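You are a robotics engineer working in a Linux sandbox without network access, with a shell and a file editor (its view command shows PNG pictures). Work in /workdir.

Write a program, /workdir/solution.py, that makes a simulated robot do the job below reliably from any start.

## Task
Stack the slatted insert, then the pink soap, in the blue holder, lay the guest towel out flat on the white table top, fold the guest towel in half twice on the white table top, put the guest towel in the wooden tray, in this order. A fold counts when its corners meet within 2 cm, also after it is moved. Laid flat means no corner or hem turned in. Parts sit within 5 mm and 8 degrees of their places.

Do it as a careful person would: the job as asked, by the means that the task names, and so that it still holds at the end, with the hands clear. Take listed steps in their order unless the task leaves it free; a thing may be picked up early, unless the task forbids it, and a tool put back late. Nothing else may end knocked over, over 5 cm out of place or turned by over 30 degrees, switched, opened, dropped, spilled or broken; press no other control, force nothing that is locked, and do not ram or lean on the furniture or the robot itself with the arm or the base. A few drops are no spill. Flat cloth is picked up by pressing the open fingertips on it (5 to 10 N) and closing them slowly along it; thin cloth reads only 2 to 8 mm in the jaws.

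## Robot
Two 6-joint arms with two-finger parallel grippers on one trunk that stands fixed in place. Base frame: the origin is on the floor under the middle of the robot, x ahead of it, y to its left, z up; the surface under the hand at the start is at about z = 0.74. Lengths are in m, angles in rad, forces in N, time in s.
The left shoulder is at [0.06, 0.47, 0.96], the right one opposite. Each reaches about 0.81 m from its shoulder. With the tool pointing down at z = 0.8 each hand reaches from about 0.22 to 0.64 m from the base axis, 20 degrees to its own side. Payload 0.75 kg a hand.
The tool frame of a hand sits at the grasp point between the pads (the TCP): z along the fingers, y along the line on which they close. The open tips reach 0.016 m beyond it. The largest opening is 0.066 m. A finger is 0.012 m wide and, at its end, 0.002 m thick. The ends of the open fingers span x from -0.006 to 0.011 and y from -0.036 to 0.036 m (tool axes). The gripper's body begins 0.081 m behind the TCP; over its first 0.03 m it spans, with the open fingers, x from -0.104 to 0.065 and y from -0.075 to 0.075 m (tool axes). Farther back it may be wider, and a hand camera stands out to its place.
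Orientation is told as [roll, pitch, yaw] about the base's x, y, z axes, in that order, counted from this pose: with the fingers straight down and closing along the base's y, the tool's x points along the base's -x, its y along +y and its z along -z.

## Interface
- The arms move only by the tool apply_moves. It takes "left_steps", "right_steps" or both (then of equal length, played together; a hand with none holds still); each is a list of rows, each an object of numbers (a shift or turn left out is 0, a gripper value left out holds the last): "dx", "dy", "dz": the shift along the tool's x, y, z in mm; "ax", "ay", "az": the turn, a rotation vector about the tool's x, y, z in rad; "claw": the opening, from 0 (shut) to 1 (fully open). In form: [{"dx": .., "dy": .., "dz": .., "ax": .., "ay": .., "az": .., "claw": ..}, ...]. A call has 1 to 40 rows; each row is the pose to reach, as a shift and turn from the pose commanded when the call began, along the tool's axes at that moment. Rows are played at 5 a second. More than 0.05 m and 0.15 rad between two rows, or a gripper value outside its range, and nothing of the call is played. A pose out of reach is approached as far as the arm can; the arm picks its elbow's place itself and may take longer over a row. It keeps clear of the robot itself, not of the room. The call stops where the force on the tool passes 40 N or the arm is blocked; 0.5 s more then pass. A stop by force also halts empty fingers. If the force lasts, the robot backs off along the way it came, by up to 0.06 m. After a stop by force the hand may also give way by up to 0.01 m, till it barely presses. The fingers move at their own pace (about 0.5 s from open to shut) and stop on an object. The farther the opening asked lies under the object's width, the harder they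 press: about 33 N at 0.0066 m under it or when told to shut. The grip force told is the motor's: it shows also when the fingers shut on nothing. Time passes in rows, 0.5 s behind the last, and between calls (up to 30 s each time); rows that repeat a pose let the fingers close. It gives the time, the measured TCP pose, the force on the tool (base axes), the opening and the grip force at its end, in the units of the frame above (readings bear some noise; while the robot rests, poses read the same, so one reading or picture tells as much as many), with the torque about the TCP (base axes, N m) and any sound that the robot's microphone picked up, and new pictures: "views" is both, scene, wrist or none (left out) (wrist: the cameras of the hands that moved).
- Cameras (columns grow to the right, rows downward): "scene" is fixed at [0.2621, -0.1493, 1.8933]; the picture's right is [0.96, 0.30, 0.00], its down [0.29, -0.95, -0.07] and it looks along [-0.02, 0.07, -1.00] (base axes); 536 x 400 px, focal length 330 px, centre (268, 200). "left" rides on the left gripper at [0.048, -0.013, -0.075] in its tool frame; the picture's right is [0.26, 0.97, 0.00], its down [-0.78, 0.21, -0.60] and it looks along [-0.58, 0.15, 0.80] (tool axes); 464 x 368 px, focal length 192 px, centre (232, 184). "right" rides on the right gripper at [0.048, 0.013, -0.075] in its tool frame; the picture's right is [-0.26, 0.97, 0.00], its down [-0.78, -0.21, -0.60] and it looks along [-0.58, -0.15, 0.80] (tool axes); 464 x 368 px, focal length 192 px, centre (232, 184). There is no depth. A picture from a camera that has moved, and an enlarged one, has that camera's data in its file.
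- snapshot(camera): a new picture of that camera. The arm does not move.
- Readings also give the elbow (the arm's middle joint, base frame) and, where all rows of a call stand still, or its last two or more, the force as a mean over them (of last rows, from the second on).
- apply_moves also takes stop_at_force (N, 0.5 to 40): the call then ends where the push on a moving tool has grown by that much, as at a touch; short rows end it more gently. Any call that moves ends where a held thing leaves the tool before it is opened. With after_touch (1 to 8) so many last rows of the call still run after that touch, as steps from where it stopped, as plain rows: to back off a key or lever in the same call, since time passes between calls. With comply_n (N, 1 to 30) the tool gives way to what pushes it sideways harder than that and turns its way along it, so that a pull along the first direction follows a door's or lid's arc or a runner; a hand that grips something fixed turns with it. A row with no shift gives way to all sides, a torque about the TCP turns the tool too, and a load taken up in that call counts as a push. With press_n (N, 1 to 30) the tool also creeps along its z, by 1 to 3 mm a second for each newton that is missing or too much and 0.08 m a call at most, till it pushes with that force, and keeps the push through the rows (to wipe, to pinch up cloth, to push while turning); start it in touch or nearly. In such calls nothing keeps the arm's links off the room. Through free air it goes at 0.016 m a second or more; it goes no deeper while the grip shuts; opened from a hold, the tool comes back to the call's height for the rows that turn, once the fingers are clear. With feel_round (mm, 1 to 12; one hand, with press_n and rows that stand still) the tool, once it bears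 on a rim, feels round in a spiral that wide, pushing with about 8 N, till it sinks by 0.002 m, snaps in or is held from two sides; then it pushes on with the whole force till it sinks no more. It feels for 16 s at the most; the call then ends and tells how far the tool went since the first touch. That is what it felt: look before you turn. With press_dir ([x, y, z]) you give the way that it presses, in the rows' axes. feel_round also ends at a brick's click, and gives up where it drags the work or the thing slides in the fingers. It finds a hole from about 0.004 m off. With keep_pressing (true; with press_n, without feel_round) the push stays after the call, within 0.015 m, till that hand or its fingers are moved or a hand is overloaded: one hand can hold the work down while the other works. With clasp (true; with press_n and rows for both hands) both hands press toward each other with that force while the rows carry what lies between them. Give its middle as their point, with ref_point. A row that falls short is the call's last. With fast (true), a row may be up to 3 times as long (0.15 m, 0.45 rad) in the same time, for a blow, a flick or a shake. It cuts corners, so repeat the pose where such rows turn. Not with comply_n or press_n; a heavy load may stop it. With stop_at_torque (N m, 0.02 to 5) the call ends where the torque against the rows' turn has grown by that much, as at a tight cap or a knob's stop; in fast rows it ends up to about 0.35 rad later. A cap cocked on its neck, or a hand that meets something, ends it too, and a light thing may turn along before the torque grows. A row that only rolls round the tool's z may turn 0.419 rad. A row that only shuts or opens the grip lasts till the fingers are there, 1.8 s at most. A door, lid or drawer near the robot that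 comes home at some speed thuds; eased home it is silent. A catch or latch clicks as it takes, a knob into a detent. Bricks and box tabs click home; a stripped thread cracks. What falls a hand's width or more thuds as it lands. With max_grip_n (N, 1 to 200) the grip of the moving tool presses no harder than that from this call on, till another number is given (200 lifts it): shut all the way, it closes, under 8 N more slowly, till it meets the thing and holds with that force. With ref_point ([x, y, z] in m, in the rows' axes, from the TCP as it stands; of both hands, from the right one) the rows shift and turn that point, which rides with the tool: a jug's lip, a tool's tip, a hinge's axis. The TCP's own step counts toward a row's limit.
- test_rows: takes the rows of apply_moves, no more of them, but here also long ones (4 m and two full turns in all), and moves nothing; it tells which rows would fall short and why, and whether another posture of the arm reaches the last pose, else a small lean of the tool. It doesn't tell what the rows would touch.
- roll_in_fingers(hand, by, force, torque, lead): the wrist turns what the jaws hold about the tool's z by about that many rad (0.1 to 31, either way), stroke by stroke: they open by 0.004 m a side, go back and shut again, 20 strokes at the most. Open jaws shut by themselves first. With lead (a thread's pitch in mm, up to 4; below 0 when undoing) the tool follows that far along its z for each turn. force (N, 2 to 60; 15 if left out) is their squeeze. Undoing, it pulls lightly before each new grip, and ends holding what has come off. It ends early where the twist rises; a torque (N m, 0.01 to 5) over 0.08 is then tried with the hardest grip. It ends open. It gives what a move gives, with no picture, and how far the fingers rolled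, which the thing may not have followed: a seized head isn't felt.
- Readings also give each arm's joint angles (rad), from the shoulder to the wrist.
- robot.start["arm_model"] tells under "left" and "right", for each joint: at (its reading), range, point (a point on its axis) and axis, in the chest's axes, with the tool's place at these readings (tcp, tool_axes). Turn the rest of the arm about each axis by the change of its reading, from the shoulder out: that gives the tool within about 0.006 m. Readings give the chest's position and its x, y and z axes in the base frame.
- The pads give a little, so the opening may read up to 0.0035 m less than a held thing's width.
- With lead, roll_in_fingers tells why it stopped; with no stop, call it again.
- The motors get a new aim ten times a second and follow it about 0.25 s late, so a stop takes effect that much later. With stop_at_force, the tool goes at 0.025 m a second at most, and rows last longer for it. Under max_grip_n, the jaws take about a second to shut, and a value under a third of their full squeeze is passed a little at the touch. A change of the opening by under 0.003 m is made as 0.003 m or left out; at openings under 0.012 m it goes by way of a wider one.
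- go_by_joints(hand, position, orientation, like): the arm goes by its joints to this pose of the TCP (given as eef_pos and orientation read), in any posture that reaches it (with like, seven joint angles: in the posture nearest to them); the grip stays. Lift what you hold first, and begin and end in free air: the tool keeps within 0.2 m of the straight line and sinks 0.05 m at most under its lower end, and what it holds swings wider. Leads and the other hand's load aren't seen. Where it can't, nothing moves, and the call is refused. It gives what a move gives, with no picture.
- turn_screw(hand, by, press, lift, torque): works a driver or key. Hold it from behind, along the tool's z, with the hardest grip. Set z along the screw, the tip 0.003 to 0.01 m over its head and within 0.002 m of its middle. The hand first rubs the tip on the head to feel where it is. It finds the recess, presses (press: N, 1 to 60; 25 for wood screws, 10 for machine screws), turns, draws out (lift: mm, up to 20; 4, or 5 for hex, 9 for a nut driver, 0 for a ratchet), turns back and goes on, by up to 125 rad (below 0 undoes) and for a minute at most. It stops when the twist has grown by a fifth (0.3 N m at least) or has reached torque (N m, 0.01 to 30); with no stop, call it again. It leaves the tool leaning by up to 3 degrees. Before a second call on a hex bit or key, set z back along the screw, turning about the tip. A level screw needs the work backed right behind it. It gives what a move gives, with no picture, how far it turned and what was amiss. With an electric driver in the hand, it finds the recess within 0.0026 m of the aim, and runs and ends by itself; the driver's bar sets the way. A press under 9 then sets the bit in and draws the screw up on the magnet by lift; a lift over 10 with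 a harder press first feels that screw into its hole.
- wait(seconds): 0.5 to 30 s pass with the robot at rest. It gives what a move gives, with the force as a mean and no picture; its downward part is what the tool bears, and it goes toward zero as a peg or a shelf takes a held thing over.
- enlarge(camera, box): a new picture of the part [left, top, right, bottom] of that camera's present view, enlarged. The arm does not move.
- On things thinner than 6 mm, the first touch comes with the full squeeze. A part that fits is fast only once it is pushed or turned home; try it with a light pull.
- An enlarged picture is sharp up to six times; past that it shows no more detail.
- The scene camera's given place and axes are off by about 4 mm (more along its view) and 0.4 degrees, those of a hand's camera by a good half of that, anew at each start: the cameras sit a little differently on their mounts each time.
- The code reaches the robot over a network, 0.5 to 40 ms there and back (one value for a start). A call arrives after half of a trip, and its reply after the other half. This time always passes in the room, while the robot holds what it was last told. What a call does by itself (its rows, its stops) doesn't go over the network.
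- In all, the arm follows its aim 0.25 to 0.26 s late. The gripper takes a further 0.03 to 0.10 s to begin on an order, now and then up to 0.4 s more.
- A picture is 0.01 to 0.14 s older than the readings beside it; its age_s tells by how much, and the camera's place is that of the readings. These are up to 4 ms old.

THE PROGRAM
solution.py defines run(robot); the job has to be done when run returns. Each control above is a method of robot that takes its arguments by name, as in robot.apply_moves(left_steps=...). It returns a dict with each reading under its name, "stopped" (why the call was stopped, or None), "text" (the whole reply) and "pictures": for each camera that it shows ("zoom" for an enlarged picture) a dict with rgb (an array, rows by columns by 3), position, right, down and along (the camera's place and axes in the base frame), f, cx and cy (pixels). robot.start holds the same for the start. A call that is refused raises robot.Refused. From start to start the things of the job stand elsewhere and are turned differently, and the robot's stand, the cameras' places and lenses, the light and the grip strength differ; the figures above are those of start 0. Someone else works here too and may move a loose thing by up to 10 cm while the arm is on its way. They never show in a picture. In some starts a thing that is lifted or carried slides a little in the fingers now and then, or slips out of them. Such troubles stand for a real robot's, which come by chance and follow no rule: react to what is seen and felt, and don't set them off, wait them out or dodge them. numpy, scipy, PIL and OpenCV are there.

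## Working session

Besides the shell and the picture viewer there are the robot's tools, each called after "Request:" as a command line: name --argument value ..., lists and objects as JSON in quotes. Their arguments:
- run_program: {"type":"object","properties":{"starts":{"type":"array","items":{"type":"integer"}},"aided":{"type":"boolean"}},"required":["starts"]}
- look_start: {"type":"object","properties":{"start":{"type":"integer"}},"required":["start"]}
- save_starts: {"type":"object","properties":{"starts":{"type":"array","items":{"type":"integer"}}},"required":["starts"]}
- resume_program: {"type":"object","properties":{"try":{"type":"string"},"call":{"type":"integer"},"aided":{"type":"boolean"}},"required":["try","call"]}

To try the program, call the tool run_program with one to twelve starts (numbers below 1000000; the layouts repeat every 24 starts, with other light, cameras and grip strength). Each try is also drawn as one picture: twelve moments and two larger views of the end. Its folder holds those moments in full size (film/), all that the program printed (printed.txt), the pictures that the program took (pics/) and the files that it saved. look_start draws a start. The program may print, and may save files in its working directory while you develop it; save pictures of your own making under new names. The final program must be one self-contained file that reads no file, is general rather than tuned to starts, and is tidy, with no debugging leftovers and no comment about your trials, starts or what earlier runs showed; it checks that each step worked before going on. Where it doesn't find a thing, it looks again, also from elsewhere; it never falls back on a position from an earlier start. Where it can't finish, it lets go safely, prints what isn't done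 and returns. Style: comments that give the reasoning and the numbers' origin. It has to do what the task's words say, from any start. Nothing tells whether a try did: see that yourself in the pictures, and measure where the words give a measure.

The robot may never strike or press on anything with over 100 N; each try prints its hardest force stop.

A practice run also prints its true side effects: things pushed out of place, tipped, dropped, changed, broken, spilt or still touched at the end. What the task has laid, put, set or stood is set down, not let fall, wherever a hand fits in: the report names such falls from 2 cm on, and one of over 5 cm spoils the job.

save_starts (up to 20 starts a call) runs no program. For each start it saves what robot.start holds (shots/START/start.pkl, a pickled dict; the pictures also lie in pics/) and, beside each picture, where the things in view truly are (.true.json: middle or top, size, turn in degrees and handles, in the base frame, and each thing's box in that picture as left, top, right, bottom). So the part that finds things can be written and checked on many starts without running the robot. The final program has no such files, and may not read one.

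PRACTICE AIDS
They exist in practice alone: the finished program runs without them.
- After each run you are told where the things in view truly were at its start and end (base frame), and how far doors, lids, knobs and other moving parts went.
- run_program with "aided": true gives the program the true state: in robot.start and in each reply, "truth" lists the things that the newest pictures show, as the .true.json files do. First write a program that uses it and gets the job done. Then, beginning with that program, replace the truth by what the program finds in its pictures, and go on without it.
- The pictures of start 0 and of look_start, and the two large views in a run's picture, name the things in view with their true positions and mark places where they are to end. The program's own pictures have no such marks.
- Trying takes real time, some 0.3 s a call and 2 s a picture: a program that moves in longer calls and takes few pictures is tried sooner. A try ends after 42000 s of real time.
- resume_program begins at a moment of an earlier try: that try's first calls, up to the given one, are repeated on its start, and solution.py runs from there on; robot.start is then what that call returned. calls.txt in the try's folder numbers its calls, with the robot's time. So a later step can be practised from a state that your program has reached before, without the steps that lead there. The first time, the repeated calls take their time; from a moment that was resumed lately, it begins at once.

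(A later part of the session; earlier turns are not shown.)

```bash
cd /workdir/dev; cat parts/4_stack.py; cat x27.py; cat ed.py build.py
```

```text
# ------------------------------------------------------------------ holder, insert and soap

OVER_RIM = TABLE_Z + SHAPES['holder'].height + 0.002  # fingertips that open any lower wedge in the holder and lift it


def mismatch(a, b):
    """Distance and angle between two spots of things that look the same when turned end for end."""
    return dist(a, b), abs(wrap(a[2] - b[2], np.pi))


def grasp_pose(thing, spot, floor):
    """Upright, closing across the short side. The holder is as wide as the open jaws, so it is taken by its wall."""
    wall = 0.031 if thing == 'holder' else 0.0
    z = floor + (0.006 if thing == 'soap' else 0.008)
    return pose(spot[:2] + across(spot[2]) * wall, z if floor == TABLE_Z else max(z, OVER_RIM), spot[2])


def astray(shift, turn):
    """The cost of a holder that stands so far from home: 1 for about half of the 5 cm or 30 degrees allowed."""
    return (shift / 0.025) ** 2 + (wrap(turn, np.pi) / 0.2) ** 2


def plan_push(holder, home, left_edge, spare=0.0):
    """The best straight push towards home: its cost, and the hand's first and last pose. The open fingers cage the
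    trailing corner, one on each of its sides; that guides the slippery holder as long as both of them push."""
    offsets, share = np.linspace(-0.04, 0.04, 9), np.array([0, 1])
    dx, dy, turn, lean = (g.reshape(-1, 1) for g in np.meshgrid(offsets, offsets, np.linspace(-0.4, 0.4, 9), [0.3, 0.5, 0.7]))
    shift = np.array([home[0] + dx - holder[0], home[1] + dy - holder[1]])
    way, length = np.arctan2(shift[1], shift[0]), np.hypot(*shift)
    slants = wrap(way - holder[2], np.pi) - turn * share  # of the way against the holder's length
    side = np.sign(slants[:, :1])
    margins = np.clip(np.minimum(side * slants, np.pi / 2 - side * slants), 1e-3, None)  # till one finger pushes alone
    # With the fingers so turned and 27 mm behind the holder's middle, their joint force runs through that middle.
    yaws, leans = way - slants + side * 1.05 - 0.16 * slants, 0.3 + (lean - 0.3) * share  # leaning, they stay off the soap
    fingers = holder[:2, None, None] + shift * share - along(yaws) * 0.027
    wrists = fingers - along(yaws) * ((WRIST_TO_TCP + TIP) * np.sin(leans) + 0.02 * (1 - share))
    wall = left_edge + 0.075  # the wall is 14 cm beyond the table, and the wrist 5 cm thick
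    barred = (np.hypot(*wrists - SHOULDER[LEFT][:2, None, None]) > STRETCH + 0.012 - spare) | (wrists[1] > wall - spare)
    costs = astray(np.hypot(dx, dy), holder[2] + turn - home[2]) + lean + 0.2 * length / margins ** 2
    costs = np.where(barred | (abs(turn) > 2 * length), np.inf, costs).mean(1)
    k = np.argmin(costs)
    unwound = yaws[k] - yaws[k, 0] + easy_yaw(LEFT, holder, yaws[k, 0])
    return costs[k], *(pose(xy, TABLE_Z + 0.008, yaw, along(yaw) * by) for xy, yaw, by in zip(fingers[:, k].T, unwound, leans[k]))


class Stack:
    """Builds the stack with the left hand, which must stand upright to seat a part. Where the holder is too far
    for that, or in the towel's way, it is borrowed: set down elsewhere while empty, and pushed home afterwards."""

    def __init__(self, arms, eyes, towel):
        self.arms, self.eyes, self.towel = arms, eyes, towel
        self.home, self.borrowed = None, False  # where the holder stood when a hand first touched it
        self.grid = eyes.grid[::2, ::2].reshape(-1, 2)

    @staticmethod
    def beyond(xy):
        """How far a place lies outside the reach of the upright left hand, with 15 mm to spare for its bias."""
        return np.linalg.norm(xy[..., :2] - SHOULDER[LEFT][:2], axis=-1) - (STRETCH - 0.015)

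    def crowding(self, thing, spot, starts, ends):
        """By how much a thing would come too near to others on each of some straight ways."""
        radius = np.hypot(*SHAPES[thing][:2]) / 2
        clutter = self.eyes.clutter()
        clutter = clutter[np.linalg.norm(clutter - spot[:2], axis=1) > radius + 0.02]  # its top is seen displaced
        return np.array([max(radius + 0.015 - off_segment(clutter, a, b).min(), 0) for a, b in zip(starts, ends)])

    def free_spot(self, thing, spot, clear_of):
        """The nearest free place in reach and clear of another spot; for a thing that must slide there, the way must be free too."""
        places = self.grid[(self.beyond(self.grid) < -0.015) & (np.linalg.norm(self.grid - clear_of[:2], axis=1) > 0.12)]
        cost = np.linalg.norm(places - spot[:2], axis=1) + 20 * self.crowding(thing, spot, places, places)
        if self.beyond(spot) > 0.01:
            cost += 5 * self.crowding(thing, spot, [spot[:2]] * len(places), places)
        return np.r_[places[np.argmin(cost)], spot[2]]

    def berth(self, holder):
        """The spot to stack at: in reach, free, out of the towel's way, and so turned that one push takes the holder home."""
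        places = self.grid[(self.beyond(self.grid) < 0) & (self.grid[:, 1] < self.eyes.left_edge - 0.07)]
        spots = [np.r_[p, self.home[2] + turn] for p in places[places[:, 0] > 0.54] for turn in np.linspace(-0.36, 0.36, 5)]
        spots = np.array([s for s in spots if not self.towel.needs(s)])
        costs = [plan_push(s, self.home, self.eyes.left_edge, spare=0.015)[0] + 5 * dist(s, self.home) for s in spots]
        return spots[np.argmin(costs + 50 * self.crowding('holder', holder, spots[:, :2], spots[:, :2]))]

    def slide(self, thing, spot, goal, floor=TABLE_Z):
        """Draws a thing over the table with two fingertips on its top, which a leaning hand can do from afar."""
        arms, hand = self.arms, min(HANDS, key=lambda h: max(dist(SHOULDER[h], spot), dist(SHOULDER[h], goal)))
        yaw, top = azimuth(hand, spot), SEAT['insert'] if thing == 'holder' else floor + SHAPES[thing].height
        start, end = (within_reach(hand, pose(s, top, yaw, along(yaw) * 0.2)) for s in (spot, goal))
        log('slide', thing, hand, start, end)  #D
        self.eyes.hover(hand, start, thing, spot, floor)
        self.borrowed |= thing == 'holder' or floor == SEAT['insert']
        arms.move({hand: [shifted(start, dz=0.035), shifted(start, dz=0.012)]}, step=0.006, gap=0.025)
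        arms.bear([hand], 2.0)
        end = shifted(end, *(arms.where(hand) - start)[:3])
        arms.move({hand: end}, step=0.008, force=2.0)
        for _ in range(3):  # the soft arm trails by a centimetre for each newton of drag
            arms.move({hand: shifted(arms.aim[hand], *(end - arms.where(hand))[:2])}, force=2.0)
            log('  trail', mm(end - arms.where(hand))[:2])  #D
        arms.move({hand: [end, shifted(end, dz=0.03)]}, step=0.01)

    def carry(self, thing, spots, goal, seat=None):
        """Lifts a thing just clear of the others, so that a slip is no fall, and sets it down at a spot or in its seat."""
        arms, spot = self.arms, spots[thing].copy()
        floor = floor_under(thing, spot, spots)
        spot[2] = azimuth(LEFT, spot) + np.pi / 2 + wrap(spot[2] - azimuth(LEFT, spot) - np.pi / 2, np.pi)  # near wall
        turn = wrap(goal[2] - spot[2], np.pi)
        grasp, place = grasp_pose(thing, spot, floor), grasp_pose(thing, np.r_[goal[:2], spot[2] + turn], TABLE_Z)
        grasp[3] = easy_yaw(LEFT, (spot + goal) / 2, spot[2] + turn / 2, np.pi) - turn / 2
        place[3] = grasp[3] + turn
        log('carry', thing, spot, goal)  #D
        from_afar = seat and dist(spot, goal) > 0.04
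        if from_afar:  # what is held will hide most of the holder, so the hand is tied to it while still empty
            self.eyes.hover(LEFT, place, 'holder', goal)
        bias_at_holder = arms.bias[LEFT]
        self.eyes.hover(LEFT, grasp, thing, spot, floor)
        self.borrowed |= thing == 'holder'
        arms.move({LEFT: shifted(grasp, dz=0.028)}, step=0.01, gap=0.025 if thing == 'holder' else OPEN)
        arms.settle(LEFT)
        arms.move({LEFT: grasp}, step=0.005)
        arms.settle(LEFT)
        if arms.where(LEFT)[2] > grasp[2] + 0.0015:  # fingertips that press on something would stick to it
            arms.move({LEFT: at_height(grasp, arms.where(LEFT)[2])})
        arms.jaws([LEFT], 0.0)
        width, taken_at = arms.gap(LEFT), arms.where(LEFT)[2]
        log('  gap', width, 'z', mm(taken_at - floor), arms.reply['left_contact_force'])  #D
        if abs(width - (0.005 if thing == 'holder' else SHAPES[thing].width)) > 0.004:
            raise Setback(f'the jaws did not close on the {thing}')
        place[2] = taken_at - floor + (seat or TABLE_Z)
        heap = self.eyes.whole['scene'].sample(self.eyes.whole['scene'].mask('towel'), np.linspace(spot[:2], goal[:2]))
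        height = taken_at - floor + TABLE_Z + (0.09 if np.nansum(heap) > 2 else 0.05 if thing == 'holder' else 0.04)
        arms.move({LEFT: at_height(grasp, height)}, step=0.01)
        if from_afar:
            arms.bias[LEFT] = bias_at_holder
            aside = across(place[3]) * np.copysign(0.085, across(place[3]) @ (SHOULDER[LEFT][:2] - goal[:2]))
            arms.move({LEFT: at_height(shifted(place, *aside + along(place[3]) * 0.015), height)}, step=0.02)
            footprint = goal[:2] + 0.8 * (shell('holder', goal, 0)[:, :2] - goal[:2])
            log('  bare', self.eyes.view(LEFT).bare(footprint).mean())  #D
            if self.eyes.view(LEFT).bare(footprint).mean() > 0.15:
                raise Setback('the holder is not where it was')
        arms.move({LEFT: at_height(place, height)}, step=0.02)
        arms.move({LEFT: shifted(place, dz=0.014)}, step=0.005)
        arms.settle(LEFT)
        if seat:  # the part may have slid in the fingers
            hand = arms.where(LEFT)
            held, score = self.eyes.view(LEFT).fit(thing, hand[[0, 1, 3]], seat + hand[2] - place[2])
            log('  held', held is not None and mm(np.r_[held[:2] - hand[:2], wrap(held[2] - hand[3], np.pi)]), round(score, 2))  #D
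            if score > 0.55 and dist(held, hand) < 0.025:
                place = shifted(place, *hand[:2] - held[:2])
                arms.move({LEFT: shifted(place, dz=0.012)}, step=0.005)
                arms.settle(LEFT)
        arms.move({LEFT: at_height(place, max(place[2], OVER_RIM if seat else 0))}, step=0.004)
        log('  down', mm(arms.where(LEFT) - place), arms.gap(LEFT), arms.reply['left_contact_force'])  #D
        arms.jaws([LEFT], width + 0.014)
        for _ in range(3):
            if arms.gap(LEFT) < width + 0.011:  # the tips have met the holder's walls after all: let go a little higher
                log('  WEDGED', arms.gap(LEFT))  #D
                arms.jaws([LEFT], 0.0)
                arms.move({LEFT: shifted(arms.aim[LEFT], dz=0.003)})
                arms.jaws([LEFT], width + 0.014)
        arms.move({LEFT: shifted(arms.aim[LEFT], dz=0.04)}, step=0.008)

    def seat(self, part, play=0.003):
        """Takes the next step towards seating a part. True once it is seen to sit."""
        spots = self.eyes.find(['holder', part])
        holder = self.towel.stack = spots['holder']
        offset, angle = mismatch(spots[part], holder)
        if offset < play and angle < play * 30:  # the task's 5 mm and 8 degrees, less what a picture may be off
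            return True
        under = spots.get('insert', holder) if part == 'soap' else holder  # the insert has some play in the holder
        aim = holder + np.r_[np.clip(under[:2] - holder[:2], -0.003, 0.003) / 2, 0]
        if offset < 0.006:  # a near miss tends to repeat itself
            aim[:2] += (aim - spots[part])[:2] / 2
        thing, goal, site = part, aim, holder
        if offset > 0.04 and (self.beyond(holder) > 0.01 or self.towel.needs(holder, slack=0.01)):
            self.home = self.home if self.borrowed else holder
            site = self.berth(holder)
            thing, goal = 'holder', site
            for other in {part, 'soap'} & set(spots):
                if dist(spots[other], site) < 0.095:
                    thing, goal = other, self.free_spot(other, spots[other], site)
        if thing == 'holder' and part == 'soap':  # the insert in it leaves no room for a finger, but takes it along
            self.slide('insert', under, goal, SEAT['insert'])
        elif self.beyond(spots[thing]) < (0.02 if offset < 0.04 else 0.01):
            self.carry(thing, spots, goal, SEAT[part] if goal is aim else None)
        elif part == 'soap' and offset < 0.04:  # it slides on the insert more easily than the holder does on the table
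            self.slide(part, spots[part], aim, SEAT[part])
        else:
            self.slide(thing, spots[thing], self.free_spot(thing, spots[thing], site))
        return False

    def bring_home(self):
        """Pushes a borrowed holder back. True once it is seen well inside the 5 cm and 30 degrees that are allowed."""
        if not self.borrowed:
            return True
        arms, spots = self.arms, self.eyes.find(['holder'])
        holder = spots['holder']
        offset, angle = mismatch(holder, self.home)
        if offset < 0.04 and angle < 0.42:
            return True
        cost, start, end = plan_push(holder, self.home, self.eyes.left_edge)
        if cost > astray(offset, angle) + 1:
            raise Setback('no push would bring the holder nearer to where it stood')
        log('push', holder, self.home, cost, start, end)  #D

        def behind(p, back, up):
            return shifted(p, *along(p[3]) * -back, up)

        top = next(thing for thing in ('soap', 'insert', 'holder') if thing in spots and dist(spots[thing], holder) < 0.04)
        self.eyes.hover(LEFT, pose(holder, 0, start[3]), top, spots[top], SEAT.get(top, TABLE_Z), height=0.085)
        arms.move({LEFT: [behind(start, 0.05, 0.08), behind(start, 0.033, 0.017)]}, step=0.015)
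        arms.settle(LEFT)
        arms.move({LEFT: [behind(start, 0.023, 0), start, end, behind(end, 0.023, 0), behind(end, 0.043, 0.05)]}, step=0.006)
        return False
PTS = [('280_start74', 361), ('283_start87', 502), ('292_start116', 345), ('292_start107', 988), ('305_start120', 388), ('305_start131', 333), ('305_start138', 603)]
def lay(tag):
    c = corners()[_S['order']]; k = np.array(_T['guest towel']['corners']); an = wrap(bounding_box(k[:, :2])[0][2], np.pi)
    log('L', tag, ' '.join('%d,%d' % tuple(mm((c[i] - c[1])[:2] @ np.array([along(an), across(an)]).T)) for i in (0, 2, 3)), 'a%.2f' % an)
def look(self, tag):
    self.eyes.view(RIGHT); self.arms.robot.enlarge(camera=RIGHT, box=[130, 70, 300, 240]); lay(tag)
def nip(self, cloth, crease, way):
    arms, V = self.arms, _S['V']; gap = V.get('gap', .05)
    def at(u, v): return crease + along(way) * v - across(way) * u
    before = nipping_pose(at(V['path'][0][0], -.02), TABLE_Z + 0.005, way, gap)
    arms.move({RIGHT: pose(before, 0.92, before[3], before[4:] / 3)})
    self.approach(cloth, {RIGHT: before}, gap)
    arms.move({RIGHT: shifted(before, dz=0.025)}, step=0.015)
    arms.move({RIGHT: before}, step=0.006)
    arms.settle(RIGHT)
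    arms.bear([RIGHT], 0.5)
    table = TABLE_Z + 0.005 + arms.aim[RIGHT][2] - before[2] + V.get('up', .0015)
    if V.get('pin'):
        xy = at(0, .11); yaw = way + np.pi + .3; yaw = easy_yaw(LEFT, xy, yaw); pin = pose(xy, TABLE_Z + .028, yaw, along(yaw) * .35)
        arms.move({LEFT: [at_height(shifted(pin, *along(way) * .05), .87), shifted(pin, dz=.025)]}, gap=OPEN); arms.move({LEFT: pin}, step=.006); arms.bear([LEFT], 3.0)
    floor = table
    for u, v, dz in V['path']:
        table = floor + dz
        inside = at(u, v)
        arms.creep(RIGHT, nipping_pose(inside, table, way, gap), gap); look(self, 'in f%.1f' % arms.reply['right_contact_force'][2])
    for k, narrower in enumerate((0.038, 0.026, 0.016)):
        arms.move({RIGHT: nipping_pose(inside, table + 0.001 + V.get('rise', 0) * (k + 1) / 3, way, narrower)}, step=0.003, gap=narrower)
    arms.jaws([RIGHT], 0.0); look(self, 'shut%.1f' % (arms.gap(RIGHT) * 1000))
    if V.get('pin'): arms.move({LEFT: shifted(pin, *along(way) * .01, .03)}, step=.01); arms.park([LEFT])
def carry(self, cloth):
    arms, (spot, _, width), V = self.arms, bounding_box(cloth.outline), _S['V']
    end, ahead = self.spot_of(cloth)[2], V.get('ahead', .015); z = V.get('z', .805)
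    nip(self, cloth, spot[:2] - across(end) * width / 2 + along(end) * ahead, end + np.pi / 2)
    arms.move({RIGHT: at_height(arms.aim[RIGHT], z)}, step=0.015)
    axis = wrap(self.tray[2], np.pi)
    def over_tray(leftward, z, lean=0.9): return pose(self.tray[:2] + along(axis) * (ahead - V.get('slant', 0) * leftward) + across(axis) * leftward, z, axis, across(axis) * lean)
    for l, k in ((.14, .6), (.09, 1), (.03, 1), (-.03, 1)):
        arms.move({RIGHT: over_tray(l, z, .9 + (V['lean'] - .9) * k)}, step=0.013); self.eyes.view(RIGHT); lay('%s g%.1f ln%.2f' % (l, arms.gap(RIGHT) * 1000, arms.where(RIGHT)[5]))
    self.arms.robot.enlarge(camera=RIGHT, box=[100, 40, 330, 270])
    arms.move({RIGHT: over_tray(-0.053, 0.775, 0.7)}, step=0.012)
    arms.jaws([RIGHT], 0.03)
    arms.move({RIGHT: [over_tray(-0.08, 0.80, 0.7), over_tray(-0.10, 0.88, 0.4)]}, step=0.015)
def run(robot):
    arms, eyes, towel, stack = revive(robot, *which(robot, PTS))
    _S['V'] = v = variant(VS); log('VAR', v)
    c = eyes.find_cloth(.755); _S['order'] = np.argsort(corners()[:, 2]); lay('0')
    carry(towel, c)
    c = eyes.find_cloth(.755); lay('end'); rel(2)
VS = [dict(path=[(0, .008, 0)], up=0, lean=0.0, z=.81), dict(path=[(0, .022, 0)], up=0, lean=-.3, z=.82)]
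def sub(f,*pairs):
    import glob
    f=glob.glob(f'/workdir/dev/parts/{f}_*.py')[0]; s=open(f).read()
    for a,b in zip(pairs[::2],pairs[1::2]):
        if '…' in a:
            p,q=a.split('…'); assert s.count(p)==1,(s.count(p),p); i=s.index(p); j=s.index(q,i+len(p)) if q else len(s); s=s[:i]+b+s[j:]
        else:
            assert s.count(a)==1,(s.count(a),a); s=s.replace(a,b)
    open(f,'w').write(s)
import sys,glob,re
final=len(sys.argv)>1 and sys.argv[1]=='final'
src='\n\n'.join(open(f).read() for f in sorted(glob.glob('/workdir/dev/parts/[1-8]_*.py')))
if final: src=''.join(l for l in src.splitlines(True) if not l.rstrip().endswith('#D'))
else:
    src+='\n\n'+open('/workdir/dev/parts/9_debug.py').read()
    for f in sys.argv[1:]: src+='\n\n'+open(f).read()
open('/workdir/solution.py','w').write(src); compile(src,'s','exec'); print(len(src.splitlines()),'lines')
```

```bash
cd /workdir/dev; cat parts/3_vision.py; nproc; uptime
```

```text
# ------------------------------------------------------------------ pictures

# Sizes and corner radii as measured in enlarged pictures. A tint is (ln G/R, ln B/G) less that
# of the table's white, which makes it the same under every light and in every camera.
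Shape = namedtuple('Shape', 'length width height radius profile tint')
Cloth = namedtuple('Cloth', 'view outline own z')  # the outline runs anticlockwise, a point every 2 mm
# A profile lists (height, how far the ends stand back there, how far the sides do).
SHAPES = {'holder': Shape(0.092, 0.066, 0.016, 0.015, [(0, 0.003, 0.003), (0.012, 0, 0), (0.016, 0.0015, 0.0015)], (0.20, 0.23)),
          'insert': Shape(0.074, 0.050, 0.017, 0.001, [(0, 0.010, 0.001), (0.011, 0, 0), (0.017, 0, 0)], (-0.19, -0.26)),
          'soap': Shape(0.070, 0.045, 0.026, 0.007, [(0, 0.004, 0.004), (0.005, 0, 0), (0.021, 0, 0), (0.026, 0.004, 0.004)], (-0.25, 0.06)),
          'tray': Shape(0.325, 0.190, 0.022, 0.014, [(0, 0.003, 0.003), (0.022, 0, 0)], (-0.21, -0.13))}
DARKEST = {'holder': -2.2, 'insert': -1.5, 'soap': -1.2, 'tray': -1.9, 'towel': -2.7}  # ln of brightness against white
COVERS = {'holder': ('insert', 'soap', 'towel'), 'insert': ('soap', 'towel'), 'soap': ('towel',), 'tray': ('towel',)}
SEAT = {'insert': TABLE_Z + 0.006, 'soap': TABLE_Z + 0.023}  # the holder's floor, and the top of the insert on it
TOWEL_LENGTH, TOWEL_WIDTH = 0.397, 0.275
LAYER = 0.005  # each layer of the towel lies this much higher than the one under it


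def shell(thing, spot, floor):
    """Points whose hull is the thing, standing at that spot and height."""
    s = SHAPES[thing]
    out = along(np.radians(np.add.outer([0, 90, 180, 270], [1, 30, 60, 89]).ravel())).T
    ring = np.sign(out) * (np.array([s.length, s.width]) / 2 - s.radius) + out * s.radius
    axes = np.array([along(spot[2]), across(spot[2])])
    return np.vstack([np.c_[spot[:2] + (ring - np.sign(out) * back) @ axes, np.full(len(ring), floor + z)]
                      for z, *back in s.profile])


def floor_under(thing, spot, spots):
    """The height at which a thing stands: that of its seat if it is over the holder."""
    return SEAT[thing] if thing in SEAT and 'holder' in spots and dist(spot, spots['holder']) < 0.04 else TABLE_Z


def solve(misfit, doubt, noise):
    """The numbers with the least misfit, given that they lie about zero with the covariance doubt;
    and their covariance afterwards. Neighbouring edge points err alike, so all of them together weigh
    as much as 25 independent ones; those that are off by many times the noise count less and less."""
    root = np.linalg.cholesky(doubt)

    def weighted(x, width):
        r = misfit(root @ x) / noise
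        return np.r_[np.sign(r) * width * np.sqrt(np.log1p((r / width) ** 2) * 25 / len(r)), x]

    x = np.zeros(len(doubt))
    for width in (20, 2):  # first with all points in play, then with those that agree
        result = least_squares(weighted, x, args=(width,), max_nfev=25, ftol=1e-4)
        x = result.x
    return root @ x, root @ np.linalg.inv(result.jac.T @ result.jac) @ root.T


class View:
    """One picture, with its camera's geometry and its pixels sorted by colour."""

    def __init__(self, picture, white=None):
        self.origin = np.array(picture['position'], float)
        self.axes = np.array([picture['right'], picture['down'], picture['along']], float)
        self.focal, self.centre = picture['f'], np.array([picture['cx'], picture['cy']]) - 0.5
        log = np.log(cv2.GaussianBlur(np.asarray(picture['rgb'], np.float32), (0, 0), 0.8) + 3)
        tone = np.dstack([log[..., 1] - log[..., 0], log[..., 2] - log[..., 1], log.mean(2)])
        if white is None:  # the table is the brightest of what has hardly any colour
            plain = tone[np.hypot(tone[..., 0] + 0.04, tone[..., 1] + 0.08) < 0.2]
            white = np.median(plain[plain[:, 2] >= np.percentile(plain[:, 2], 80)], 0)
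        self.white, self.tint, self.light = white, (tone - white)[..., :2], (tone - white)[..., 2]
        # The robot is a dark, bluish grey. An outline next to it or to the picture's border is not a thing's own.
        dark = (np.linalg.norm(self.tint, axis=2) < 0.16) & (self.light < np.where(self.tint[..., 1] > 0.05, -0.7, -1.0))
        dark = cv2.morphologyEx(dark.astype(np.uint8), cv2.MORPH_OPEN, np.ones((max(5, int(self.focal / 100)),) * 2, np.uint8))
        dark[[0, -1]] = dark[:, [0, -1]] = 1
        self.hidden = cv2.dilate(dark, np.ones((9, 9), np.uint8)) > 0

    def pixel(self, points):
        d = (np.asarray(points) - self.origin) @ self.axes.T
        return self.centre + self.focal * d[..., :2] / np.maximum(d[..., 2:], 1e-3)

    def ground(self, pixels, z):
        ray = (pixels - self.centre) / self.focal @ self.axes[:2] + self.axes[2]
        return self.origin[:2] + ray[..., :2] * (z - self.origin[2]) / np.minimum(ray[..., 2:], -0.02)

    def grain(self, xy):
        """The size of a pixel on the table."""
        return max((np.r_[xy[:2], TABLE_Z + 0.015] - self.origin) @ self.axes[2], 0.03) / self.focal

    def carried(self, old, new):
        """The same picture, had the hand that bears the camera been at the new frame instead of the old."""
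        view, turn = copy(self), new[1] @ old[1].T
        view.origin, view.axes = new[0] + turn @ (self.origin - old[0]), self.axes @ turn.T
        return view

    def sample(self, image, points, z=TABLE_Z):
        """An image's values at points of the table; NaN where they are out of view."""
        uv = self.pixel(np.concatenate([points, np.full_like(points[..., :1], z)], -1))
        return map_coordinates(image, [uv[..., 1], uv[..., 0]], output=float, order=1, cval=np.nan)

    def bare(self, points):
        """Which points show as bare table top."""
        return (self.sample(self.light, points) > -0.6) & (self.sample(np.linalg.norm(self.tint, axis=2), points) < 0.12)

    def mask(self, thing):
        if thing == 'towel':  # teal, tint (0.54, 0.06)
            mask = (self.tint[..., 0] > 0.2) & (self.tint[..., 1] < 0.5 * self.tint[..., 0] + 0.02)
        else:  # an edge pixel mixes the thing's tint with white: the same hue, in part
            tint = np.array(SHAPES[thing].tint)
            share = self.tint @ tint / (tint @ tint)
            mask = (share > 0.42) & (abs(cross(unit(tint), self.tint)) < 0.03 + 0.07 * share)
        mask &= self.light > DARKEST[thing]
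        mask = cv2.morphologyEx(mask.astype(np.uint8), cv2.MORPH_OPEN, np.ones((3, 3), np.uint8))
        slot = 0.006 if thing == 'insert' else 0.0  # bridges the slots between the slats
        size = 2 * int(slot * self.focal / (self.origin[2] - TABLE_Z)) + 3
        return cv2.morphologyEx(mask, cv2.MORPH_CLOSE, np.ones((size, size), np.uint8))

    def contours(self, thing):
        """Outlines of the patches in a thing's colour, largest first. The two woods are so alike
        that single pixels do not tell them apart; the median hue of a whole patch does."""
        mask, found = self.mask(thing), []
        patches = cv2.findContours(mask, cv2.RETR_EXTERNAL, cv2.CHAIN_APPROX_NONE)[0]
        for contour in sorted(patches, key=len, reverse=True)[:20]:
            inside = cv2.drawContours(np.zeros_like(mask), [contour], 0, 1, -1) & mask > 0
            tint = np.median(self.tint[inside], 0)
            if len(contour) > 15 and thing in ('towel', max(SHAPES, key=lambda name: unit(SHAPES[name].tint) @ tint)):
                found.append(contour[:, 0].astype(float))
        return found

    def own(self, pixels, covers=()):
        """Which pixels of an outline do not border on the robot or on a thing in front."""
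        hidden = self.hidden.copy()
        for thing in covers:
            hidden |= cv2.dilate(self.mask(thing), np.ones((9, 9), np.uint8)) > 0
        column, row = np.round(pixels).astype(int).T
        return ~hidden[row, column]

    def edge(self, thing, near):
        """Pixels on the outline of a rigid thing near that place, spaced at a hundredth of its girth."""
        shape = SHAPES[thing]
        pieces = [c for c in self.contours(thing)
                  if dist(self.ground(c.mean(0), TABLE_Z + 0.015), near) < shape.length / 2 + 0.025]
        if not pieces:
            return np.zeros((0, 2))
        ring = resampled(hull(np.vstack(pieces)), (shape.length + shape.width) / 50 / self.grain(near))
        slack = np.linalg.norm(ring[:, None] - np.vstack(pieces), axis=2).min(1)  # large where the hull spans a gap
        return ring[self.own(ring, COVERS[thing]) & (slack < 2 + 0.004 / self.grain(near))]

    def misfit(self, points, edge):
        """How far pixels of an edge lie outside the outline of some points, in metres."""
        ring = hull(self.pixel(points))
        sides = np.roll(ring, -1, 0) - ring
        sides /= np.maximum(np.linalg.norm(sides, axis=1, keepdims=True), 1e-9)
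        return (cross(edge[:, None] - ring, sides).max(1) + 0.5) * self.grain(points.mean(0))  # contours run inside

    def fit(self, thing, near, floor):
        """The spot of a thing near that spot, and the share of its girth that bears it out."""
        edge, best = self.edge(thing, near), (None, 0.0)
        for spot in (near, near + [0, 0, np.pi / 2]) if len(edge) > 15 else ():
            def misfit(change):
                return self.misfit(shell(thing, spot + change, floor), edge)

            change = solve(misfit, np.diag([0.05, 0.05, 0.5]) ** 2, 0.0005 + self.grain(near) / 2)[0]
            good = abs(misfit(change)) < 0.002 + self.grain(near)
            score = (good.sum() - 0.5 * (~good).sum()) / 100
            if score > best[1]:
                best = spot + change, score
        return best


class Eyes:
    """Finds things for the map, and ties the hands to it."""

    def __init__(self, arms):
        self.arms, self.robot, self.white, self.whole = arms, arms.robot, {}, {}
        arms.park()
        view = self.view()
        xs, ys = np.arange(0.1, 0.85, 0.01), np.arange(-0.4, 0.9, 0.01)
        self.grid = np.dstack(np.meshgrid(xs, ys, indexing='ij'))
        # The table stands square to the robot. Floor and wall are darker than its top by 0.35 or more.
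        light = view.sample(view.light, self.grid)
        self.near_edge = xs[np.argmax(np.mean(light[:, ys < 0.4] > -0.45, axis=1) > 0.3)]
        drop = np.median(np.nan_to_num(light[xs > 0.3, :-2] - light[xs > 0.3, 2:]), axis=0) * (ys[2:] > 0.3)
        self.left_edge = ys[np.argmax(drop)] if drop.max() > 0.15 else ys[-1]

    def view(self, camera='scene', centre=None, half=0.0):
        """A new picture; with a centre, an enlarged one of the table that far round it."""
        if centre is None:
            picture = self.robot.snapshot(camera=camera)['pictures'][camera]
        else:
            whole = self.whole[camera]
            middle, size = whole.pixel(np.r_[centre[:2], TABLE_Z + 0.015]), np.array(whole.light.shape[::-1])
            reach = max(half / whole.grain(centre), 30)  # six times is as sharp as it gets
            box = np.r_[np.clip(middle - reach, 0, size - 30), np.clip(middle + reach, 30, size)]
            picture = self.robot.enlarge(camera=camera, box=[int(b) for b in box])['pictures']['zoom']
        view = View(picture, self.white.get(camera))
        self.white[camera] = view.white
        if camera in HANDS:
            view = view.carried(self.arms.reading(camera), self.arms.true_frame(camera, self.arms.bias[camera]))
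        if centre is None:
            self.whole[camera] = view
        return view

    def outlooks(self):
        """Cameras to look with: the scene's with the arms out of the way in two manners, then the hands' from high up."""
        for place in ((0.07, 0.23), (0.32, 0.47)):
            self.arms.park(place=place)
            yield 'scene'
        for hand, y in ((LEFT, 0.42), (LEFT, 0.15), (RIGHT, -0.1), (RIGHT, -0.4)):
            self.arms.park()
            self.arms.move({hand: pose([0.36, y], 1.05, 0)})
            yield hand

    def survey(self, camera, things):
        """The spots of those things that a camera shows, each taken from an enlarged picture."""
        whole, places, best = self.view(camera), [], {}
        for thing in things:
            for contour in whole.contours(thing):
                spot, length, _ = bounding_box(whole.ground(contour, TABLE_Z + 0.015))
                on_table = self.near_edge < spot[0] < 0.9 and -0.7 < spot[1] < self.left_edge
                if on_table and 0.4 < length / SHAPES[thing].length < 1.7 and all(dist(spot, p) > 0.02 for p in places):
                    places.append(spot)
                    close = self.view(camera, spot, SHAPES[thing].length / 2 + 0.05)
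                    for name in things:  # from the bottom of the stack up, so that each one's floor is known
                        seen, score = close.fit(name, spot, floor_under(name, spot, {n: b[0] for n, b in best.items()}))
                        if score > best.get(name, (None, 0.4))[1]:
                            best[name] = seen, score
        check(camera, best)  #D
        return {name: spot for name, (spot, _) in best.items()}

    def find(self, needed, things=('holder', 'insert', 'soap')):
        spots = {}
        for camera in self.outlooks():
            spots = {**self.survey(camera, things), **spots}
            if all(name in spots for name in needed):
                return spots
        raise Setback('cannot find the ' + ' and the '.join(name for name in needed if name not in spots))

    def clutter(self):
        """Points that the last scene picture does not show as bare table."""
        return self.grid[~self.whole['scene'].bare(self.grid) | (self.grid[..., 1] > self.left_edge)]

    def cloth(self, z, camera='scene'):
        """The towel as a camera shows it, taking its edge to lie at that height; None if it is not in view."""
        view = self.view(camera)
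        for enlarged in (False, True):
            patches = [(c, view.ground(c, z)) for c in view.contours('towel')]
            patches = [(c, o) for c, o in patches if 0.1 < o[:, 0].mean() < 0.9 and abs(o[:, 1].mean()) < 0.7]
            if not patches:
                return None
            contour, outline = max(patches, key=lambda patch: area(patch[1]))
            if not enlarged:
                middle = bounding_box(outline)[0]
                view = self.view(camera, middle, abs(contour - view.pixel(np.r_[middle[:2], z])).max() * view.grain(middle) + 0.025)
        outline = resampled(anticlockwise(outline), 0.002)
        return Cloth(view, outline, view.sample(view.hidden.astype(float), outline, z) == 0, z)

    def find_cloth(self, z):
        for camera in self.outlooks():
            cloth = self.cloth(z, camera)
            if cloth and cloth.own.mean() > 0.6 and area(cloth.outline) > 0.01:
                check_cloth(cloth)  #D
                return cloth
        raise Setback('cannot find the towel')

    def tie(self, hand, view, misfit, noise):
        """Corrects an arm's bias till its camera sees an outline where the map has it (a Kalman step).
        Where no likely bias makes the two agree, it leaves the bias alone and gives False."""
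        arms, bias = self.arms, self.arms.bias[hand]
        old = arms.true_frame(hand, bias)

        def rest(change):
            return misfit(view.carried(old, arms.true_frame(hand, bias + change)))

        change, doubt = solve(rest, arms.doubt[hand] + np.diag(BIAS_DRIFT ** 2), noise)
        agreed = np.median(abs(rest(change))) < 2 * noise and dist(arms.true_frame(hand, bias + change)[0], old[0]) < 0.025
        before = arms.where(hand); arms.bias[hand] = bias + change; after = arms.where(hand); arms.bias[hand] = bias  #D
        log('  tie', hand[0], agreed, mm(after - before), 'rest', mm(np.percentile(abs(rest(change)), [50, 90])), len(rest(change)))  #D
        if agreed:
            arms.bias[hand], arms.doubt[hand] = bias + change, doubt
        return agreed

    def tie_to_thing(self, hand, thing, spot, floor=TABLE_Z):
        view = self.view(hand)
        seen, score = view.fit(thing, spot, floor)
        log('  sees', thing, seen is not None and mm(seen - spot), round(score, 2))  #D
        # Cameras and readings together err by up to 2.5 cm and 0.2 rad; more than that is the thing's own move.
        if score < 0.15 or dist(seen, spot) > 0.03 or abs(wrap(seen[2] - spot[2], np.pi)) > 0.3:
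            raise Setback(f'the {thing} is not where it was')
        points, edge = shell(thing, spot, floor), view.edge(thing, seen)
        self.tie(hand, view, lambda v: v.misfit(points, edge), 0.0005 + view.grain(spot) / 2)

    def hover(self, hand, p, thing, spot, floor=TABLE_Z, height=0.065):
        """Comes in over a pose, higher than the crumpled towel, and ties the open hand to the thing under it."""
        aim, over = self.arms.aim[hand], at_height(shifted(p, *-p[4:] * 0.05), floor + height)
        self.arms.move({hand: [at_height(aim, max(aim[2], 0.86)), at_height(over, max(over[2], 0.86)), over]}, gap=OPEN)
        self.tie_to_thing(hand, thing, spot, floor)

    def tie_to_cloth(self, hand, cloth, xy):
        """Goes by the towel's edge within 9 cm of the place that is to be touched."""
        view, outline = self.view(hand), cloth.outline
        tree, sides = cKDTree(outline), np.roll(outline, -2, 0) - np.roll(outline, 2, 0)
        sides /= np.maximum(np.linalg.norm(sides, axis=1, keepdims=True), 1e-9)
        edge = np.vstack(view.contours('towel') + [np.zeros((0, 2))])[::3]
        seen = view.ground(edge, cloth.z)
        edge = edge[view.own(edge) & (np.linalg.norm(seen - xy[:2], axis=1) < 0.09) & cloth.own[tree.query(seen)[1]]]

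        def misfit(v):
            points = v.ground(edge, cloth.z)
            nearest = tree.query(points)[1]
            return cross(points - outline[nearest], sides[nearest])

        agreed = len(edge) > 20 and self.tie(hand, view, misfit, 0.0015)
        if not agreed and not view.sample(view.mask('towel'), xy[None, :2], cloth.z) > 0:
            raise Setback('the towel is not where it was')
2
 08:54:15 up 1 day, 11:39,  0 users,  load average: 0.01, 0.03, 0.00
```

```bash
cd /workdir/dev; cat t35.py; cat ll.sh; bash ll.sh 6 | cut -c1-400; cat sm.py; ls ../runs | tail -12
```

```text
"offline: outline before and after the carry against the truth"
import sys,glob,pickle,os; sys.path.insert(0,'/workdir/dev'); import numpy as np, cv2
src='\n\n'.join(open(f).read() for f in sorted(glob.glob('/workdir/dev/parts/[1-8]_*.py')))
exec(''.join(l for l in src.splitlines(True) if not l.rstrip().endswith('#D')))
def pics(r):
    with open(f'/workdir/runs/{r}/pics.pkl','rb') as f:
        while True:
            try: yield pickle.load(f)
            except EOFError: return
P=pickle.load(open('dev/carries.pkl','rb')) if os.path.exists('dev/carries.pkl') else {}
for d in sorted(glob.glob('runs/*/pics.pkl')):
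    r=d.split('/')[1]
    if int(r[:3])<245 or r in P: continue
    P[r]=[]; white=None; last=None
    for n,cam,zoom,q in pics(r):
        if cam!='scene': continue
        t=next((t for t in q['truth'] or [] if t['name']=='guest towel'),None)
        if white is None: q['rgb']=cv2.imdecode(q['png'],1)[...,::-1]; white=View(q).white
        if not zoom or t is None: continue
        c=np.array(t['own_corners'])
        if np.ptp(c[:,:2],axis=0).max()>.07: continue
        q['rgb']=cv2.imdecode(q['png'],1)[...,::-1]; v=View(q,white); cs=v.contours('towel'); del q['rgb']
        if not cs: continue
        o=v.ground(cs[0],.755)
        if area(o)<.022 or v.own(cs[0]).mean()<.9: continue
        e=dict(n=n,q=q,white=white,c=c)
        if c[:,2].min()>.7475:
            if last: P[r].append((last,e))
            last=None
        else: last=e
pickle.dump(P,open('dev/carries.pkl','wb'))
def feats(e,z):
    q=dict(e['q']); q['rgb']=cv2.imdecode(q['png'],1)[...,::-1]; v=View(q,e['white']); o=resampled(v.ground(v.contours('towel')[0],z),.002)
    s,l,w=bounding_box(o); R=np.array([along(s[2]),across(s[2])]); u,vv=((o-s[:2])@R.T).T
    crease=o[(vv<-.04)&(abs(u)<l/2-.025)]; a=wrap(heading(fit_line(crease)[1]),np.pi); R=np.array([along(a),across(a)]); u,vv=((o-s[:2])@R.T).T
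    W=vv[u>u.max()-.04].max()-np.median(vv[(vv<-.04)&(abs(u-u.max()+.04)<.015)])
    L=u[vv>.03].max()-np.median(u[(u<-.06)&(abs(vv-.03)<.015)])
    return W,L,w,l,R,v.origin-np.r_[s[:2],.74]
if __name__=='__main__':
  for r,L in P.items():
    for a,b in L:
        order=np.argsort(a['c'][:,2]); fa,fb=feats(a,.755),feats(b,.761)
        ca,cb=[((e['c'][order]-e['c'][order[1]])[:,:2]@f[4].T*1000) for e,f in((a,fa),(b,fb))]
        f=lambda c:' '.join('%d,%d'%tuple(c[k].round()) for k in (0,2,3))
        print(r.replace('_start','s'),b['n'],f(ca),'Q%d'%spread_of(ca),'->',f(cb),'Q%d'%spread_of(cb),'| dvmax %.0f dW %.0f dw %.0f dL %.0f'%(cb[:,1].max()-ca[:,1].max(),*(1000*(fb[k]-fa[k]) for k in (0,2,1))),'tan %.2f'%(fb[5][1]/fb[5][2]))
cd /workdir; for r in $(ls -d runs/* | tail -$1); do echo $r $(grep -h " L \|!!\|VAR\|SETBACK" $r/log.txt | cut -d' ' -f2- | sed 's/^L //; s/, /,/g' | tr '\n' '|') $(grep -h REL $r/log.txt | tail -1 | awk '{print "Q"$NF}'); done; date
runs/305_start125 !! left stopped in row 9 (left hand): the held thing left the tool; the commanded pose is now the measured one [] [0.569 0.574 0.783 0.504 0. 0. ] [ 0.523 0.308 0.779 0.819 -0.008 -0.002]|SETBACK the move stopped: stopped in row 9 (left hand): the held thing left the tool; the commanded pose is now the measured one|SETBACK the jaws did not close on the soap|SETBACK the jaws did n
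runs/305_start131 !! left None ['row 34 (row 34: joint 6 at its end (1 is at the shoulder); short by 0.004 m and 0.122 rad)'] [ 0.359 0. 0.75 0.2 0.186 -0.235] [ 0.358 0.006 0.751 0.167 0.184 -0.23 ]| !! right False ['row 34 (row 34: joint 6 at its end (1 is at the shoulder); short by 0.004 m and 0.122 rad)'] [0.611 0. 0.75 1.4 0.497 0.627] [ 0.607 -0.008 0.76 1.299 0.76 0.858]|SETBACK the move st
runs/305_start138 SETBACK the towel is not where it was|SETBACK the towel is not where it was|SETBACK the towel is not where it was|SETBACK the towel is not where it was|SETBACK the towel is not where it was|SETBACK the towel is not where it was|SETBACK the towel is not where it was|SETBACK the towel is not where it was|SETBACK the towel is not where it was|SETBACK the towel is not where it was|SE
runs/306_start74 VAR {'path': [(0,0.014,0)],'up': 0,'lean': -0.3,'z': 0.81}|0 -4,2 9,3 1,0 a-0.05|in f5.5 -4,2 9,3 1,1 a-0.05|shut8.8 -4,2 9,1 -2,-1 a-0.08|0.14 g8.2 ln0.18 -4,2 10,1 -1,0 a0.09|0.09 g8.2 ln-0.30 -4,3 9,2 -1,1 a0.00|0.03 g8.2 ln-0.29 -6,6 11,0 1,-1 a-0.11|-0.03 g8.2 ln-0.30 -6,10 11,3 0,5 a-0.08|end -6,9 11,3 -1,4 a-0.02| Q18
runs/307_start74 VAR {'path': [(0,0.008,0)],'up': 0,'lean': 0.0,'z': 0.81}|0 -4,2 9,3 1,0 a-0.05|in f10.2 -4,2 9,3 1,0 a-0.05|shut9.2 -5,2 9,2 -1,0 a-0.07|0.14 g7.8 ln0.36 -4,2 10,1 0,3 a0.07|0.09 g7.5 ln0.01 -4,2 10,0 0,2 a0.19|0.03 g7.5 ln0.00 -3,10 11,4 2,9 a0.18|-0.03 g7.5 ln-0.00 -6,11 11,3 -1,10 a0.00|end -6,10 11,4 -2,8 a0.04| Q18
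runs/308_start74 VAR {'path': [(0,0.022,0)],'up': 0,'lean': -0.3,'z': 0.82}|0 -4,2 9,3 1,0 a-0.05|in f10.7 -4,2 9,3 1,1 a-0.05|shut15.0 -4,2 10,3 0,1 a-0.09|0.14 g13.9 ln0.18 -4,2 10,3 2,5 a-0.07|0.09 g13.6 ln-0.29 -4,2 10,3 1,6 a-0.02|0.03 g13.6 ln-0.30 -7,5 12,5 5,6 a-0.30|-0.03 g13.6 ln-0.29 -7,6 12,4 3,9 a-0.15|end -6,5 13,4 1,10 a-0.07| Q19
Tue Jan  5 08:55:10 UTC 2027
"sm.py run-prefix... : one short block per try"
import sys,glob,re
for a in sys.argv[1:]:
  for d in sorted(glob.glob(f'/workdir/runs/{a}*'),key=lambda d:(d.split('_start')[0],int(d.split('start')[1]))):
    L=open(d+'/log.txt').read().splitlines(); o=[]
    for l in L:
        n=l.split('/')[0]; t=re.sub(r', ',',',l.split(' ',1)[1].strip())
        if t.startswith('FOLD1'): o.append(n+':F1'+''.join('(%s,%s)'%m for m in re.findall(r'\[(-?\d+),(-?\d+),',t)))
        elif t.startswith('REL'): o.append(n+':Q'+t.split()[-1])
        elif t.startswith('SETBACK'): o.append(n+':!'+t[8:].replace('the ','').replace('move stopped: stopped in ','')[:44])
        elif t.startswith('!!') and 'None' in t[:16]: o.append(n+':reach')
        elif t.startswith('reanchor'): o.append(n+':anch')
        elif t.startswith(('carry','slide')): o.append(t[0]+t.split()[1][0])
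        elif t.startswith('span'): o.append('D')
        elif t.startswith('sides'): o.append('.')
        elif t.startswith('nip'): o.append('n'+t.split()[1])
        elif t.startswith('push'): o.append('push')
        elif t.startswith('NOTE'): o.append(t[5:])
    oo=[]
    for x in o:
        k=x.split(':',1)[-1]
        if k not in ('.','D') and (k[0]=='!' or k in('reach','anch') or k[0]=='Q') and [y.split(':',1)[-1] for y in oo[-14:]].count(k)>=3: continue
        if x=='.' and oo[-1:]==['.']: oo[-1]='..'; continue
        if x=='.' and oo and set(oo[-1])=={'.'}: oo[-1]+='.'; continue
        oo.append(x)
    o=oo
    P=[p for p in open(d+'/printed.txt').read().splitlines() if not p.startswith('Setback')]
    print('*',d.split('/')[-1].replace('_start','s'),L[-1].split()[0],' '.join(o).replace('. ','.'),'|',' '.join(P[-2:]).replace(', ',','))
300_start87
301_start87
302_start87
303_start87
304_start87
305_start120
305_start125
305_start131
305_start138
306_start74
307_start74
308_start74
```

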